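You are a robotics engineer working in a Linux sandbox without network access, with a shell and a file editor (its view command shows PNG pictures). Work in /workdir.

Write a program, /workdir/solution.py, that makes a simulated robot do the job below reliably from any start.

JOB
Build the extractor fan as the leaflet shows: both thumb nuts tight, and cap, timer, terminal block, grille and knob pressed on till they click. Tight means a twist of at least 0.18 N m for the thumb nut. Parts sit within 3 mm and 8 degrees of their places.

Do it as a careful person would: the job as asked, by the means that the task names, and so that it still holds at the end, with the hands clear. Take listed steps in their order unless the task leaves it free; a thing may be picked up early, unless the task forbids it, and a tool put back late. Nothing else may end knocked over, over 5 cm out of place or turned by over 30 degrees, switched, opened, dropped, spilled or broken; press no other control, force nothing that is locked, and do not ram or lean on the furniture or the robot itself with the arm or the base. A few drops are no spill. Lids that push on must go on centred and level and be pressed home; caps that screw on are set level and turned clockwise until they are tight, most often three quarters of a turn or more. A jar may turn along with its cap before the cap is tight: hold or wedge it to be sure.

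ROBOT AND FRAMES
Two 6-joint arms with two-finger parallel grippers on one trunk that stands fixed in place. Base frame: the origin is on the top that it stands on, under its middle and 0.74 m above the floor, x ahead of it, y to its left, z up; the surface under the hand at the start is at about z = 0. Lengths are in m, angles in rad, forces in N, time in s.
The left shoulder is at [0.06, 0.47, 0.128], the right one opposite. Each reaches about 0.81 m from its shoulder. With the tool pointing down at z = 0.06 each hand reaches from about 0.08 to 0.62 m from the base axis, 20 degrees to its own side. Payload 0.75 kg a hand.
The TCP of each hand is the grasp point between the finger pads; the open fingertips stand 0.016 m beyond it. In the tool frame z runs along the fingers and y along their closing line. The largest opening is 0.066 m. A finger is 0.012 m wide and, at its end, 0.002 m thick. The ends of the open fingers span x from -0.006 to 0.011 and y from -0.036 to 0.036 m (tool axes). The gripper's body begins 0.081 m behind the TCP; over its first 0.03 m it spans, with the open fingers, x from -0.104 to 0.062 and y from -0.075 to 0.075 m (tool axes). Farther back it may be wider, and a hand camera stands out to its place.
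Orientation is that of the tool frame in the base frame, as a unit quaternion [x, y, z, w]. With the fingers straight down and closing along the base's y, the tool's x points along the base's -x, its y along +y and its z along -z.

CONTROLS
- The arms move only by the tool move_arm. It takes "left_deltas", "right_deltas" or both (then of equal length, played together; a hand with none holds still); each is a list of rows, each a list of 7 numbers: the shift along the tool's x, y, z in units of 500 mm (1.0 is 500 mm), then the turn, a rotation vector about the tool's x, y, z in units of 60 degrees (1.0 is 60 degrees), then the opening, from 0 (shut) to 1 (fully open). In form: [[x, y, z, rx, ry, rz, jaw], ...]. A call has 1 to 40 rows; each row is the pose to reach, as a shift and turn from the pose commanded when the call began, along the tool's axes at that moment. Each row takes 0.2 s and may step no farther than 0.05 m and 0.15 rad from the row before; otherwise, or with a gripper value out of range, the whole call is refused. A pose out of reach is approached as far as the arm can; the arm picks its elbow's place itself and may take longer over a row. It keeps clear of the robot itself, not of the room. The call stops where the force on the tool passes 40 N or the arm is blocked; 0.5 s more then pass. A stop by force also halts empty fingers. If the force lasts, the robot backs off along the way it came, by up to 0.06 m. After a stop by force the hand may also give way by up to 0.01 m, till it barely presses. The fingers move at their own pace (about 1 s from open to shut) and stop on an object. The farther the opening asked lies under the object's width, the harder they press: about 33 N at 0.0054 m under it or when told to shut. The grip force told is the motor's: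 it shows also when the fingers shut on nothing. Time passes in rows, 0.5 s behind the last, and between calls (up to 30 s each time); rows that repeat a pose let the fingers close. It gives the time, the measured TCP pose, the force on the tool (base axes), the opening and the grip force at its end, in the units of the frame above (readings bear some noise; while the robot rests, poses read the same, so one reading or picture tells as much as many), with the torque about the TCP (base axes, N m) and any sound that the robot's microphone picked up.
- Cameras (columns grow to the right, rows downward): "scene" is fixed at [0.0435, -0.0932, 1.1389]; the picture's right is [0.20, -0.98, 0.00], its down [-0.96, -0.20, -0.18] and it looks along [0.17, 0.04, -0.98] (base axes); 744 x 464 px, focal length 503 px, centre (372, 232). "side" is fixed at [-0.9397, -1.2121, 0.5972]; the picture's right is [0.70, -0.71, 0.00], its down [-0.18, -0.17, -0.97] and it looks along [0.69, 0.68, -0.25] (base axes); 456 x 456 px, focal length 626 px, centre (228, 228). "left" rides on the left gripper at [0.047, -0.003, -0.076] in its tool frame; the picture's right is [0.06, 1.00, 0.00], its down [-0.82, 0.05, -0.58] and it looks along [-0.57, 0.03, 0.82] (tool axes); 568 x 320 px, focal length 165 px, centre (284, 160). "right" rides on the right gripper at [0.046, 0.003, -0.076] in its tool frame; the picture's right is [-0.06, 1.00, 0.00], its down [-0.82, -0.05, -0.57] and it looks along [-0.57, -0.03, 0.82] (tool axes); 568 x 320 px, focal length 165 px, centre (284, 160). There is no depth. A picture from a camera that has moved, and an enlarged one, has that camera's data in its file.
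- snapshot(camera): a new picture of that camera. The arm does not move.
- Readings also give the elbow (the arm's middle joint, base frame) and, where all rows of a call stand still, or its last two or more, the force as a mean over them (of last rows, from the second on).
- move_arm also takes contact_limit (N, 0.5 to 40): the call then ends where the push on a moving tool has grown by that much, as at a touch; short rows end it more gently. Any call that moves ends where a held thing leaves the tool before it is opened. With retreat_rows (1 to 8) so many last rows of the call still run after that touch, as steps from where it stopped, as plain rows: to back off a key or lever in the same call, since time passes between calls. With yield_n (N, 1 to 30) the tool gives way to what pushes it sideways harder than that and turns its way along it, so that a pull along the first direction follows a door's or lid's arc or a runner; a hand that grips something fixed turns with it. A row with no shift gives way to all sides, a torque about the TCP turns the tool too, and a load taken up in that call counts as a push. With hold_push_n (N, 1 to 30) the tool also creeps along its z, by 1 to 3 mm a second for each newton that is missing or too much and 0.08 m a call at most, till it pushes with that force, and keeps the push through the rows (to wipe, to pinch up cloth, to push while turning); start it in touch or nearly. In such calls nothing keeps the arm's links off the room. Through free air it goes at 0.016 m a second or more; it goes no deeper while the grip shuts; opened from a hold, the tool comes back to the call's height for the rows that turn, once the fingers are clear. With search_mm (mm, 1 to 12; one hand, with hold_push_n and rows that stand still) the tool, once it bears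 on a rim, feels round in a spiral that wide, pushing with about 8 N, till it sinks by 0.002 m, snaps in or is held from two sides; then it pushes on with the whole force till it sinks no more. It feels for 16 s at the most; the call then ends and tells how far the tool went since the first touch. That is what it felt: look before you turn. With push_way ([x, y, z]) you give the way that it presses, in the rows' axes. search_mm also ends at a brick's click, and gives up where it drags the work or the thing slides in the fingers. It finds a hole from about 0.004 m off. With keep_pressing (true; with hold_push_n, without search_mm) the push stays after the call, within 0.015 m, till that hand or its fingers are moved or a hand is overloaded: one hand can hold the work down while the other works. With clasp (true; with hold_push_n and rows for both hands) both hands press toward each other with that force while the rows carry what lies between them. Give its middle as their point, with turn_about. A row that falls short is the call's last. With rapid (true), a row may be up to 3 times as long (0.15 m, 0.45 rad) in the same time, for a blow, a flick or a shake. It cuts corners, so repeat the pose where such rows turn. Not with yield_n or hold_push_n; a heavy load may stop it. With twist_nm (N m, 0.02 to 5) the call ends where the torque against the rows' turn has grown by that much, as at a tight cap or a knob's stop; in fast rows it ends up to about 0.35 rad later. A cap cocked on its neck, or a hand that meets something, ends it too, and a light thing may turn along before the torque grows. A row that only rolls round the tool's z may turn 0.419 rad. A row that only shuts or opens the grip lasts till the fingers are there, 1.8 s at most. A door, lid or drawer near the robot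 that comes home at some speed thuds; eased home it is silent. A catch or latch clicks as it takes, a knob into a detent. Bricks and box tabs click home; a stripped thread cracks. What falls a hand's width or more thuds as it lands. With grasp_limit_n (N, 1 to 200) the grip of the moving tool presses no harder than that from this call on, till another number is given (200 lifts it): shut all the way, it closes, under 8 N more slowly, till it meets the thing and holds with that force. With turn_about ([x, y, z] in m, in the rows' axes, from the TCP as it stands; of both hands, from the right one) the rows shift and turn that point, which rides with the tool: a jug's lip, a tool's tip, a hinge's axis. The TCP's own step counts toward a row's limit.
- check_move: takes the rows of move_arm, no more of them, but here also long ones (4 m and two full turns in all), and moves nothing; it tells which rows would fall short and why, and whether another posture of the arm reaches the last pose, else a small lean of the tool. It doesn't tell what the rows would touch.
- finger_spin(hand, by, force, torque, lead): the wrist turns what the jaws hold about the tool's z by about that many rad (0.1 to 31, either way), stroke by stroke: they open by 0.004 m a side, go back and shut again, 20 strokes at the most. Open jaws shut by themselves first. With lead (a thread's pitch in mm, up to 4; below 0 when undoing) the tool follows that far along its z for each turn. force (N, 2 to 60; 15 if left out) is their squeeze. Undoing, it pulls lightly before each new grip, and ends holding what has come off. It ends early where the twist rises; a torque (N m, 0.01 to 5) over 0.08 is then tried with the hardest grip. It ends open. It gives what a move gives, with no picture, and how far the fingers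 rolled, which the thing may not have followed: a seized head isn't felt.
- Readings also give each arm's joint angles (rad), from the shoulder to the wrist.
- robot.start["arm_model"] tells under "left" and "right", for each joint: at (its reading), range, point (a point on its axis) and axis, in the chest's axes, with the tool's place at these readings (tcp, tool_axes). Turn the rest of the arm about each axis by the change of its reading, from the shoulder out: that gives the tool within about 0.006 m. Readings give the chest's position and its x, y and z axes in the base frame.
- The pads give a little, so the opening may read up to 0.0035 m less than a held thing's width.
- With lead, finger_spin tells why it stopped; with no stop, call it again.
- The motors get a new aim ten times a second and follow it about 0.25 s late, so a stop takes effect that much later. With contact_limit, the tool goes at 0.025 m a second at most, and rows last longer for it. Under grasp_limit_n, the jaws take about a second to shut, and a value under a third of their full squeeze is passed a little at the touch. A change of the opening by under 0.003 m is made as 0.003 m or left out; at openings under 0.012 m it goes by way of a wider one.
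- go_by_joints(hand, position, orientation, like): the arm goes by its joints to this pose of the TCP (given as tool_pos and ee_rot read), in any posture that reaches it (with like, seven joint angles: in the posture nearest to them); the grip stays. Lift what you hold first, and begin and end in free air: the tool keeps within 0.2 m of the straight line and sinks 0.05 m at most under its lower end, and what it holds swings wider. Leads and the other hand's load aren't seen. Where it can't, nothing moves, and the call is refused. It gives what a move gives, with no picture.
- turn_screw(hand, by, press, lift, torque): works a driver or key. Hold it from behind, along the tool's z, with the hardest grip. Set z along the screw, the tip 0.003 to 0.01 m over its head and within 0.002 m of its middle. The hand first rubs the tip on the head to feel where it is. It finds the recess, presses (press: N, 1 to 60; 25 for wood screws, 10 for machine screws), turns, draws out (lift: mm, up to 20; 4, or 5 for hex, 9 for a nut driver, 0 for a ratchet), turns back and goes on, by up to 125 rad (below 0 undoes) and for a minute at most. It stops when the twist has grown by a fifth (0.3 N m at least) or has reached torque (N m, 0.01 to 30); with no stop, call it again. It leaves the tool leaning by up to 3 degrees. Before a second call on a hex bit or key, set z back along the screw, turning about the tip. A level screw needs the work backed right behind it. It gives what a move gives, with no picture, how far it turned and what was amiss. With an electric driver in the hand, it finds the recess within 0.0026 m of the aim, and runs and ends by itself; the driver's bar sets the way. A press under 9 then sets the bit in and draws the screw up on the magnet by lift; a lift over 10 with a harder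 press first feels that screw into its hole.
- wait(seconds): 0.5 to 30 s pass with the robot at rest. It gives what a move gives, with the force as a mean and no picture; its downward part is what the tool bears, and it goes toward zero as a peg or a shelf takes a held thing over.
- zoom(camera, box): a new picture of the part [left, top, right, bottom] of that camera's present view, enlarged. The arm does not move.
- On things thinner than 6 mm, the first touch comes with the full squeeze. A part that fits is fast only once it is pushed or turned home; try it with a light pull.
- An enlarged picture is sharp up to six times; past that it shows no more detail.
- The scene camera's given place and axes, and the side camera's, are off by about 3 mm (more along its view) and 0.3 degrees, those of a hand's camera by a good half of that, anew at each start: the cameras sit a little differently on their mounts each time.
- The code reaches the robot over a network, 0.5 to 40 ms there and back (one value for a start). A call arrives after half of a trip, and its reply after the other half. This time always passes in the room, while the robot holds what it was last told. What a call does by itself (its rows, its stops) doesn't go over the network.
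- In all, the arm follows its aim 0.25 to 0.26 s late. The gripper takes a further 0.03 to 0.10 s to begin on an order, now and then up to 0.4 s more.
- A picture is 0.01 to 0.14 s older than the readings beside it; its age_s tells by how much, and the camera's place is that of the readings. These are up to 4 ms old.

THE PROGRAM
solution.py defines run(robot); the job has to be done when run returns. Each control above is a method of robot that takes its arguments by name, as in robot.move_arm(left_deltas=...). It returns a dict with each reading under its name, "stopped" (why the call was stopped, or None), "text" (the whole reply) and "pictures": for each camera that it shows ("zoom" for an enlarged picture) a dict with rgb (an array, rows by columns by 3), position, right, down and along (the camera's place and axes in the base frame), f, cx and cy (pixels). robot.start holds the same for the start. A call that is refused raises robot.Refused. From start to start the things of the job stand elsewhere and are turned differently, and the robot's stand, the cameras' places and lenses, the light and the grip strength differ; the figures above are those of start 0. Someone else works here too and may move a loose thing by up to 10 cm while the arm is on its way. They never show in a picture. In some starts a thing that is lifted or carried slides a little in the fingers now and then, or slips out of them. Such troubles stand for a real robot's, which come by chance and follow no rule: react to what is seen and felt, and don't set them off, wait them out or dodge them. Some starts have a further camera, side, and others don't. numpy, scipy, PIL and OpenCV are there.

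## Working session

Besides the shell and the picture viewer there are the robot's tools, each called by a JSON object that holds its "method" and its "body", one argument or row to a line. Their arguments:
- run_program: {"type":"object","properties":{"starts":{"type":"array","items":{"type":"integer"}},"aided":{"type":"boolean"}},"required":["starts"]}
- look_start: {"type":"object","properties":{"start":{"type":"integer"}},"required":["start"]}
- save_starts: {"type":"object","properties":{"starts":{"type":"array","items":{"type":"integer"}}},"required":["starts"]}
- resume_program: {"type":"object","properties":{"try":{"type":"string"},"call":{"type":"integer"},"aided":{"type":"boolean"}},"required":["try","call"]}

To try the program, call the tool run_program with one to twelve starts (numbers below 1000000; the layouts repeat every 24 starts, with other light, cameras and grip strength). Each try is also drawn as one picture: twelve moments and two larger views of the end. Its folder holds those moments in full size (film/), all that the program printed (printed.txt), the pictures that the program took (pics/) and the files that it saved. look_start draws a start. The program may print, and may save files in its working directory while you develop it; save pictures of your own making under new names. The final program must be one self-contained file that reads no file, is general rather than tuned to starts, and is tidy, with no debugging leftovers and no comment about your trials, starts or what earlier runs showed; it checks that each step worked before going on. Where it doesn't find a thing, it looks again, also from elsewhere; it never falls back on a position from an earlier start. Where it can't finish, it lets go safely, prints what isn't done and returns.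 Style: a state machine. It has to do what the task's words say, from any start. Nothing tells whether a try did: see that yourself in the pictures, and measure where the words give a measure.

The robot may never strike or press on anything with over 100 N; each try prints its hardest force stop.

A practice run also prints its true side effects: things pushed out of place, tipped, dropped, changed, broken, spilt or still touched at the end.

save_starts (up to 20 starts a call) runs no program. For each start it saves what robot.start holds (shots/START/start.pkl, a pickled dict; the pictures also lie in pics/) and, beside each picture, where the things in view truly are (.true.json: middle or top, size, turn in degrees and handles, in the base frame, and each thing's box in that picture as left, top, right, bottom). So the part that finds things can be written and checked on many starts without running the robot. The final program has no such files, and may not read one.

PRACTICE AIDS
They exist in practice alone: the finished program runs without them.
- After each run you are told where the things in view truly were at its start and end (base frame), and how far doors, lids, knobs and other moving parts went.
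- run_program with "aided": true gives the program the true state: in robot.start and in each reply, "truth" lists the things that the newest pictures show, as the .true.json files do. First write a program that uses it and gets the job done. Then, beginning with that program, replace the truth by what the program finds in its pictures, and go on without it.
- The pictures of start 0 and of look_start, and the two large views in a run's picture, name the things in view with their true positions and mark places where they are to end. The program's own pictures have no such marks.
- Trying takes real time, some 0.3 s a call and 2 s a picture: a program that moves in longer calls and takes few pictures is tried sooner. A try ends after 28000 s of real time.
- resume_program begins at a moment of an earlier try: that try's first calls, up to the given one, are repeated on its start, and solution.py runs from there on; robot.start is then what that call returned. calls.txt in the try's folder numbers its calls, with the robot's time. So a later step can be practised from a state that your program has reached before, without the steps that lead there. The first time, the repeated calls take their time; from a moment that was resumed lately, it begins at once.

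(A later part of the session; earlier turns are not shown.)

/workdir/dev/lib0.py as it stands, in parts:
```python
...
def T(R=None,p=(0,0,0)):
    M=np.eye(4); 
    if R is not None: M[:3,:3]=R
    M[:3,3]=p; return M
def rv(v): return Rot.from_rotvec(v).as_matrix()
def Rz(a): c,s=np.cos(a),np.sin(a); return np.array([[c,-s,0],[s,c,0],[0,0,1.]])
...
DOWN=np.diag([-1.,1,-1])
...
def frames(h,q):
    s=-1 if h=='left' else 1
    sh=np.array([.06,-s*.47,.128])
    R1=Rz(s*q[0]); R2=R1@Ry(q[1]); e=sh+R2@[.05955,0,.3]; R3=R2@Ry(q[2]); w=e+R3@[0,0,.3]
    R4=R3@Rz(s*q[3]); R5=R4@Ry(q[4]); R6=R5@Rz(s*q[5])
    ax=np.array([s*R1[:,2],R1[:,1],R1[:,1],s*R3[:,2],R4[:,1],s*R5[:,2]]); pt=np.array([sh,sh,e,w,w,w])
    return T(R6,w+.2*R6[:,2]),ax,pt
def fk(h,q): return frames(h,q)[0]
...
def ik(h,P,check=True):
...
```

View /tmp/a.png

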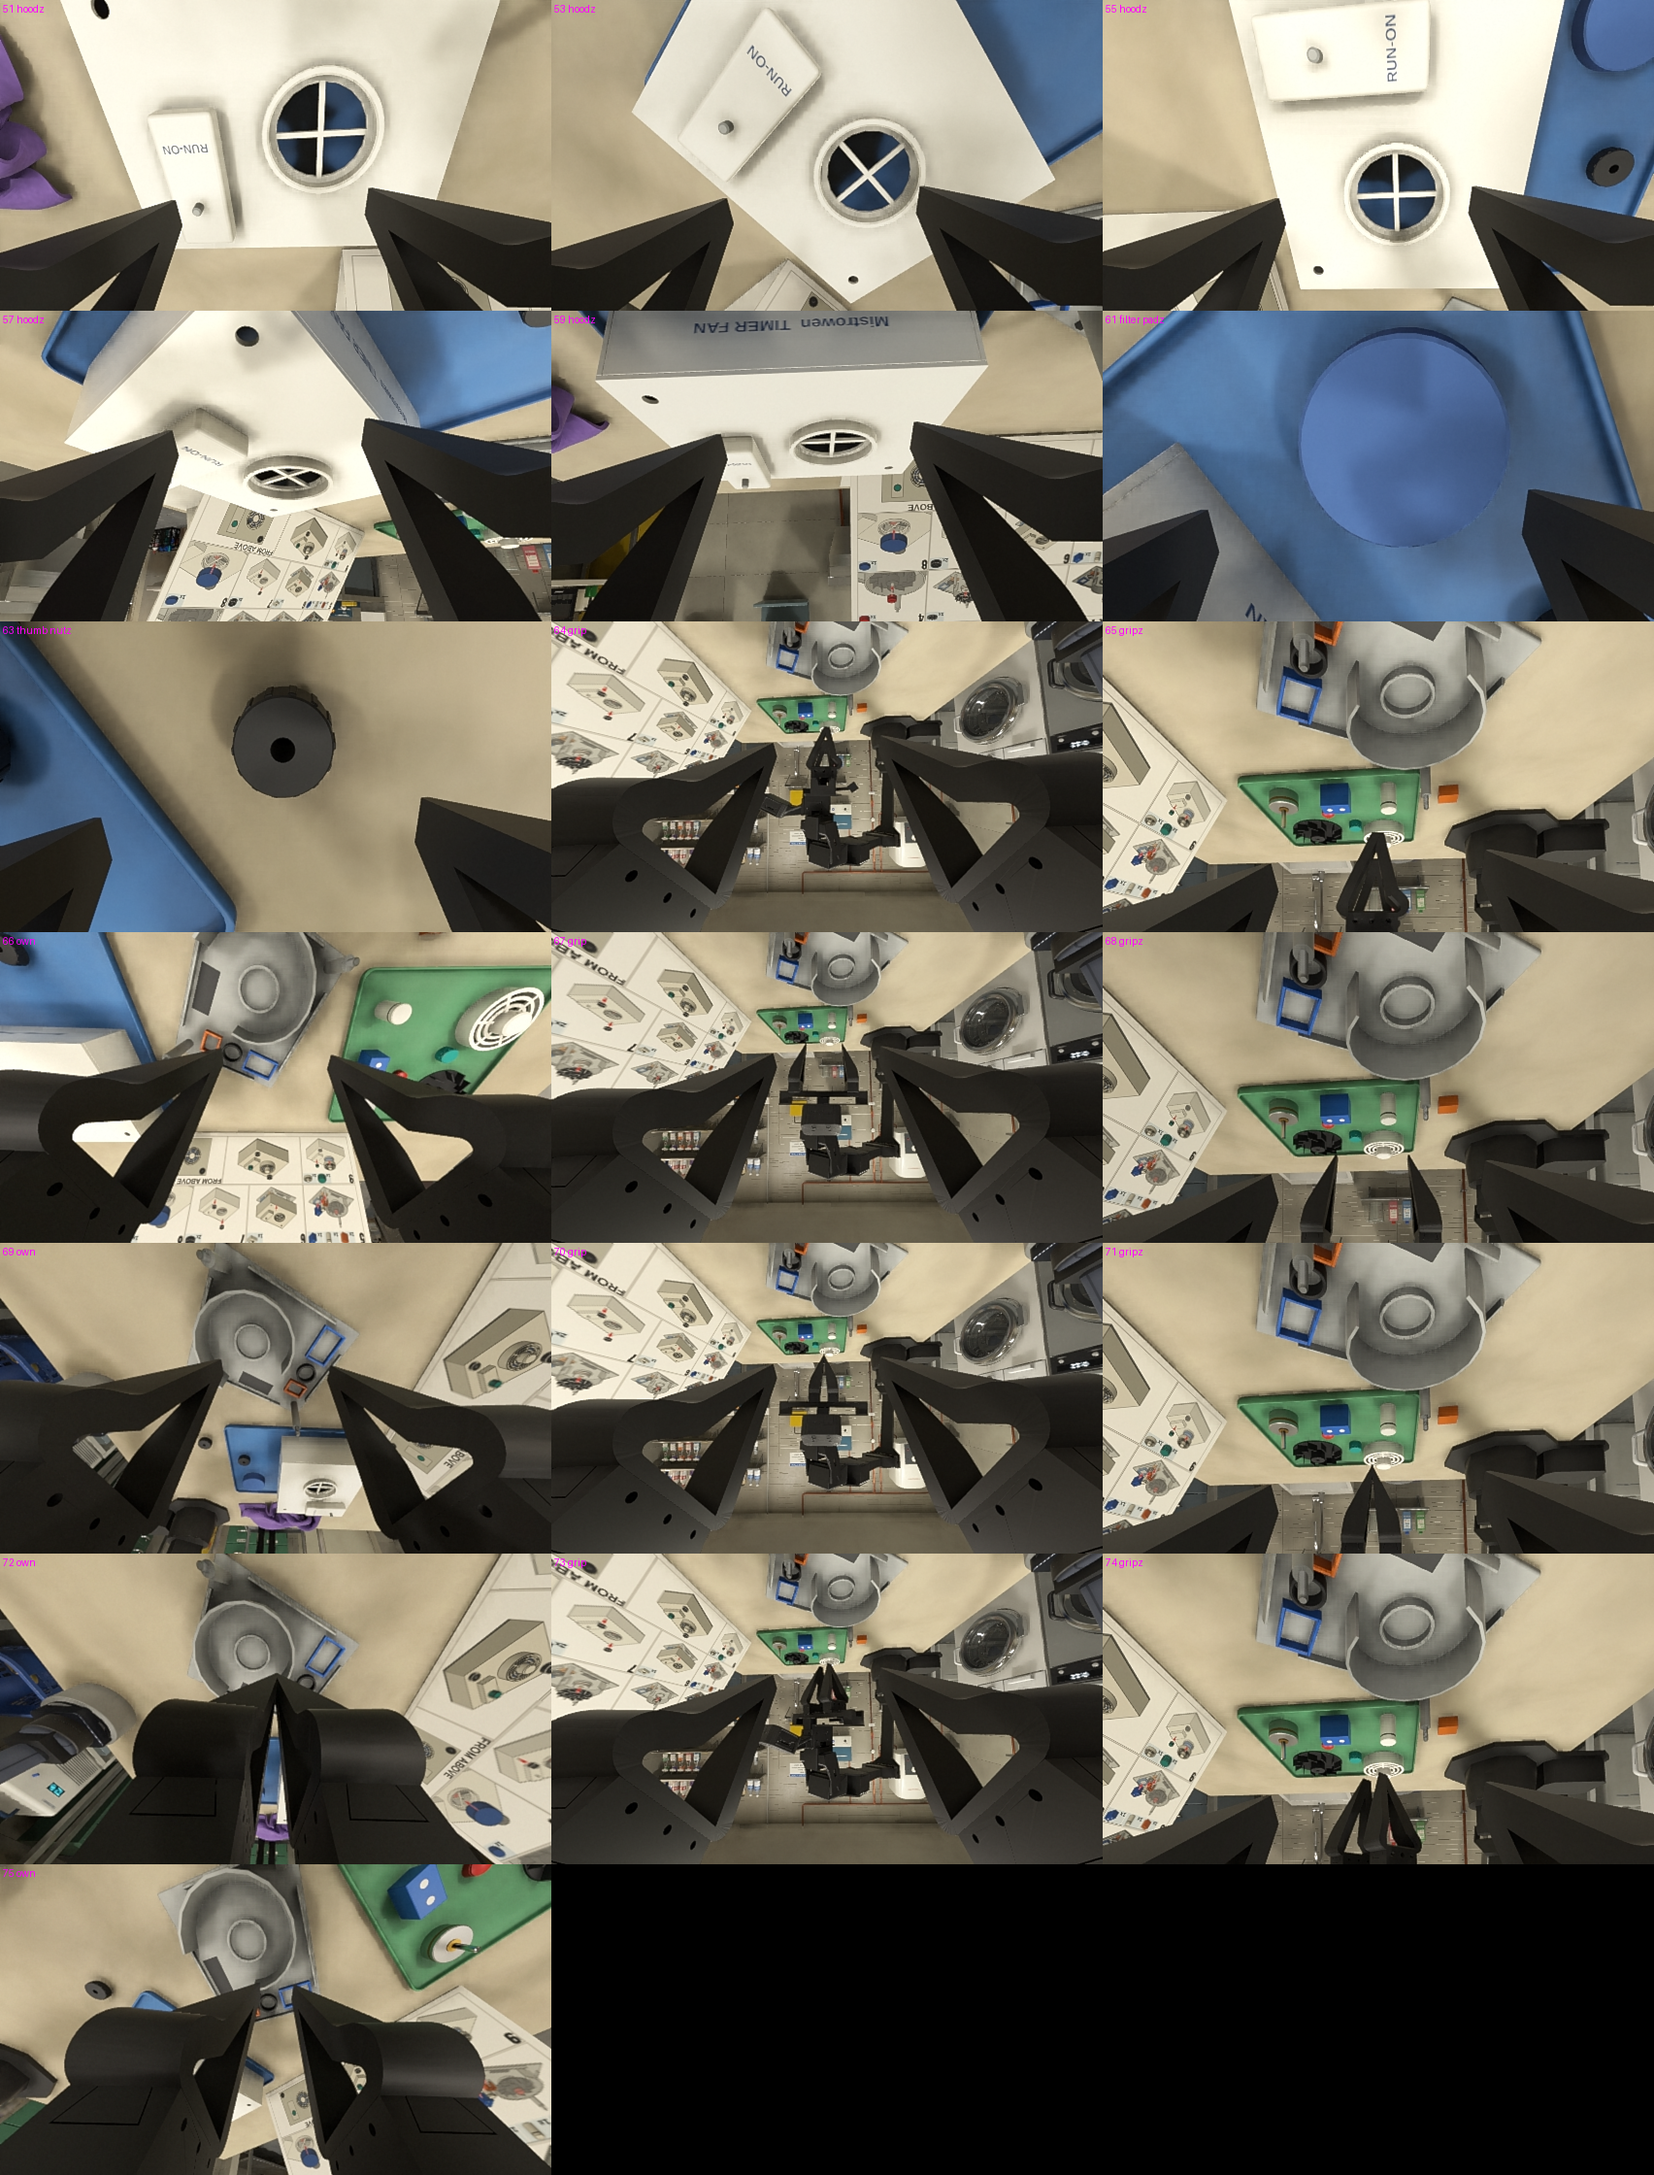

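```bash
cd /workdir/dev; cat > t3.py <<'EOF'
from lib0 import *
from scipy.optimize import least_squares
for s in(0,3,6,14):
  for h in('left','right'):
    C=[c for c in pickle.load(open(f'../runs/007_start{s}/calls.pkl','rb')) if c['h']==h]
    st=pickle.load(open(f'../shots/{s}/start.pkl','rb'))
    p0=np.array(st[h+'_tool_pos']); q0=np.array(st[h+'_joint angles'])[[0,1,3,4,5,6]]
    C=[c for c in C if c['tag']=='go']; dq=np.diff([c['qc'] for c in C],axis=0); C=C[1:]
    q=np.array([ik(h,c['read'],False) for c in C]); sg=np.clip(dq/.05,-1,1)
    r=np.array([[np.hypot(*(p-f[2][0])[:2]) for p in (f[2][2],f[2][3])] for a in q for f in [frames(h,a)]])
    def qc(g):
        G=T(None,p0+g[:3])@T(rv(g[3:]))@T(None,-p0)
        return np.array([ik(h,G@fk(h,c['qc']),False) for c in C])
    def res(x):
        e=q-qc(x[:6])+sg*x[6:12]; e[:,1]-=x[12]*r[:,1]; e[:,2]-=x[13]*np.sin(q[:,1]+q[:,2]); return (e/.003).ravel()
    o=least_squares(res,np.zeros(14),loss='soft_l1',x_scale=.003); x=o.x*1e3
    print(s,h,'G',x[:6].round(1),'db',x[6:12].round(1),'sag',x[12:].round(1),'rms',(np.median(np.abs(res(o.x).reshape(-1,6)),0)*4.5).round(1),'start tilt',(Rot.from_matrix(DOWN@fk(h,q0)[:3,:3].T).as_rotvec()*1e3).round(1))
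EOF
python3 t3.py
```

```text
0 left G [ -0.3   1.2   6.1   0.7 -15.7   0.5] db [ 2.1 12.4  6.8  3.2  4.5  5.6] sag [46.3  1.7] rms [2.8 3.2 5.7 2.3 3.4 3.4] start tilt [ -1.7 -12.3   2. ]
0 right G [ -0.1  -1.3   7.2  -0.5 -18.3  -1.4] db [ 1.3 15.6 11.3  4.9  6.1  3.5] sag [51.5  5.4] rms [1.7 4.6 7.  3.  5.7 2.9] start tilt [ -2.  -14.4  -4.8]
3 left G [ -0.4   0.2   3.1   3.  -10.9   1.5] db [ 1.9 12.7  8.3  2.8  3.2  4.2] sag [29.1  3.5] rms [1.8 5.9 7.6 1.9 4.7 2.4] start tilt [ -4.2 -12.9  -0.4]
3 right G [  0.8  -0.4   5.9  -1.8 -16.3   0.5] db [ 1.8 15.5  8.6  4.2  3.5  4.6] sag [42.   5.9] rms [2.  6.8 7.3 2.  8.  3.1] start tilt [ -2.  -13.4   4.2]
6 left G [ -0.5  -0.2   3.7   0.6 -11.2  -1.7] db [ 2.1 14.3  8.2  3.7  2.3  4.3] sag [37.1  2. ] rms [1.9 3.3 5.5 2.7 4.  2. ] start tilt [ -4.4 -12.8  -2.5]
6 right G [  2.9   1.2   2.5 -12.8 -11.8   3.6] db [-0.4 15.3 12.1  2.   6.   4.8] sag [ 5.3 13.8] rms [ 3.5 10.2 16.   2.6  7.1  4.2] start tilt [ -2.  -14.4  -0.8]
14 left G [ -0.2   0.6   6.8  -3.5 -19.9   0.8] db [ 2.3 13.   9.   3.   4.2  5. ] sag [44.1  9.1] rms [2.2 4.4 3.9 1.7 3.1 2.6] start tilt [  0.4 -15.5   1.1]
14 right G [  0.5  -0.7   5.5  -9.8 -13.3  -1.2] db [ 1.3 14.4  4.8  3.1  2.5  3.1] sag [29.4  2.6] rms [2.1 6.7 7.7 3.  3.5 2. ] start tilt [  2.  -13.4   0.8]
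```

```bash
cd /workdir/dev; cat > truth.py <<'EOF'
import json,glob,numpy as np
def things(s):
    d={}
    for f in sorted(glob.glob(f'/workdir/shots/{s}/pics/*.true.json')):
        for t in json.load(open(f))['things']:
            k=t['name']
            if k=='thumb nut':
                k='nut1' if 'nut1' not in d or d['nut1']['centre']==t['centre'] else 'nut2'
            d.setdefault(k,t)
    return d
EOF
cat > t7.py <<'EOF'
from truth import *
from lib0 import Rz
SL,SR=np.array([.06,.47]),np.array([.06,-.47])
names=set()
for s in range(20):
    d=things(s); p=d['fan back plate']; c=np.array(p['centre'][:2]); R=Rz(np.radians(p['yaw']))[:2,:2]; names|=set(d)
    f=lambda x,S:'%3d'%(1e3*np.linalg.norm(x-S))
    P=lambda *a:c+R@np.array(a)*1e-3
    print('%2d'%s,c,'%5d'%p['yaw'],'L: axis',f(P(-24,0),SL),'term',f(P(66,-33),SL),'timer',f(P(66,43),SL),'| studs L/R',f(P(82,-62),SL),f(P(82,-62),SR),' ',f(P(-82,62),SL),f(P(-82,62),SR),'| R axis',f(P(-24,0),SR),'box',f(P(54,20),SR),'| nuts L',[f(d[k]['centre'][:2],SL) for k in('nut1','nut2') if k in d],'hood',d['fan hood']['centre'][:2],d['fan hood']['yaw'], 'pad',d['filter pad']['centre'][:2])
print(names)
EOF
python3 t7.py
```

```text
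 0 [0.322 0.075]     5 L: axis 463 term 536 timer 474 | studs L/R 569 601   382 624 | R axis 592 box 650 | nuts L ['647', '666'] hood [0.396, -0.184] -95.0 pad [0.249, -0.237]
 1 [0.397 0.138]  -167 L: axis 486 term 411 timer 480 | studs L/R 378 693   570 711 | R axis 711 box 644 | nuts L ['628', '620'] hood [0.407, -0.124] -90.0 pad [0.264, -0.189]
 2 [0.325 0.096]   -74 L: axis 435 term 512 timer 535 | studs L/R 522 522   410 727 | R axis 643 box 599 | nuts L ['613', '661'] hood [0.4, -0.175] -90.0 pad [0.083, -0.176]
 3 [0.264 0.093]  -156 L: axis 431 term 395 timer 471 | studs L/R 368 595   502 619 | R axis 615 box 547 | nuts L ['554', '632'] hood [0.409, -0.171] -90.0 pad [0.267, -0.236]
 4 [0.396 0.079]   171 L: axis 534 term 444 timer 498 | studs L/R 412 676   618 625 | R axis 653 box 606 | nuts L ['675', '567'] hood [0.4, -0.175] -90.0 pad [0.258, -0.24]
 5 [0.29 0.1 ]   -26 L: axis 415 term 509 timer 474 | studs L/R 538 552   333 686 | R axis 616 box 633 | nuts L ['644', '579'] hood [0.4, -0.175] -90.0 pad [0.258, -0.24]
 6 [0.357 0.142]    19 L: axis 433 term 501 timer 435 | studs L/R 534 701   356 674 | R axis 663 box 732 | nuts L ['635', '518'] hood [0.408, -0.116] -87.0 pad [0.27, -0.19]
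 7 [0.316 0.084]    19 L: axis 457 term 514 timer 444 | studs L/R 547 630   387 606 | R axis 593 box 662 | nuts L ['599', '548'] hood [0.4, -0.175] -90.0 pad [0.258, -0.248]
 8 [0.384 0.124]     0 L: axis 457 term 543 timer 493 | studs L/R 575 669   373 699 | R axis 665 box 721 | nuts L ['567', '564'] hood [0.409, -0.132] -90.0 pad [0.267, -0.197]
 9 [0.383 0.076]    10 L: axis 498 term 572 timer 510 | studs L/R 605 648   417 636 | R axis 619 box 685 | nuts L ['596', '647'] hood [0.401, -0.186] -95.0 pad [0.254, -0.238]
10 [0.269 0.092]  -101 L: axis 413 term 466 timer 510 | studs L/R 465 510   420 692 | R axis 623 box 550 | nuts L ['545', '693'] hood [0.4, -0.175] -90.0 pad [0.258, -0.24]
11 [0.277 0.097]   152 L: axis 452 term 358 timer 404 | studs L/R 329 682   533 540 | R axis 604 box 596 | nuts L ['576', '636'] hood [0.408, -0.182] -92.0 pad [0.263, -0.242]
12 [0.402 0.086]   -88 L: axis 495 term 548 timer 592 | studs L/R 546 550   500 755 | R axis 672 box 620 | nuts L ['573', '683'] hood [0.4, -0.175] -90.0 pad [0.258, -0.24]
13 [0.376 0.084]    23 L: axis 492 term 551 timer 482 | studs L/R 584 672   420 618 | R axis 618 box 693 | nuts L ['692', '613'] hood [0.4, -0.175] -90.0 pad [0.258, -0.24]
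14 [0.299 0.087]    94 L: axis 472 term 413 timer 373 | studs L/R 418 707   503 505 | R axis 584 box 646 | nuts L ['600', '551'] hood [0.408, -0.173] -89.0 pad [0.268, -0.241]
15 [0.412 0.098]   -86 L: axis 493 term 546 timer 590 | studs L/R 545 565   498 771 | R axis 687 box 637 | nuts L ['688', '556'] hood [0.4, -0.175] -90.0 pad [0.258, -0.24]
16 [0.383 0.075]   170 L: axis 528 term 439 timer 494 | studs L/R 407 669   612 612 | R axis 642 box 597 | nuts L ['626', '685'] hood [0.4, -0.175] -90.0 pad [0.258, -0.24]
17 [0.34  0.087]   -95 L: axis 456 term 507 timer 552 | studs L/R 505 525   464 723 | R axis 645 box 581 | nuts L ['632', '607'] hood [0.41, -0.166] -86.0 pad [0.273, -0.241]
18 [0.288 0.105]   -90 L: axis 410 term 473 timer 509 | studs L/R 476 520   405 718 | R axis 640 box 577 | nuts L ['603', '650'] hood [0.392, -0.178] -89.0 pad [0.251, -0.245]
19 [0.359 0.073]    -9 L: axis 480 term 567 timer 520 | studs L/R 599 597   395 657 | R axis 612 box 658 | nuts L ['552', '629'] hood [0.4, -0.175] -90.0 pad [0.258, -0.24]
{'fan motor', 'impeller', 'terminal block', 'fan back plate', 'green parts tray', 'fan hood', 'nut1', 'timer knob', 'bathroom cleaner spray', 'capacitor', 'timer module', 'sanitiser spray', 'nut2', 'round grille', 'purple face cloth', 'filter pad', 'spinner cap'}
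```

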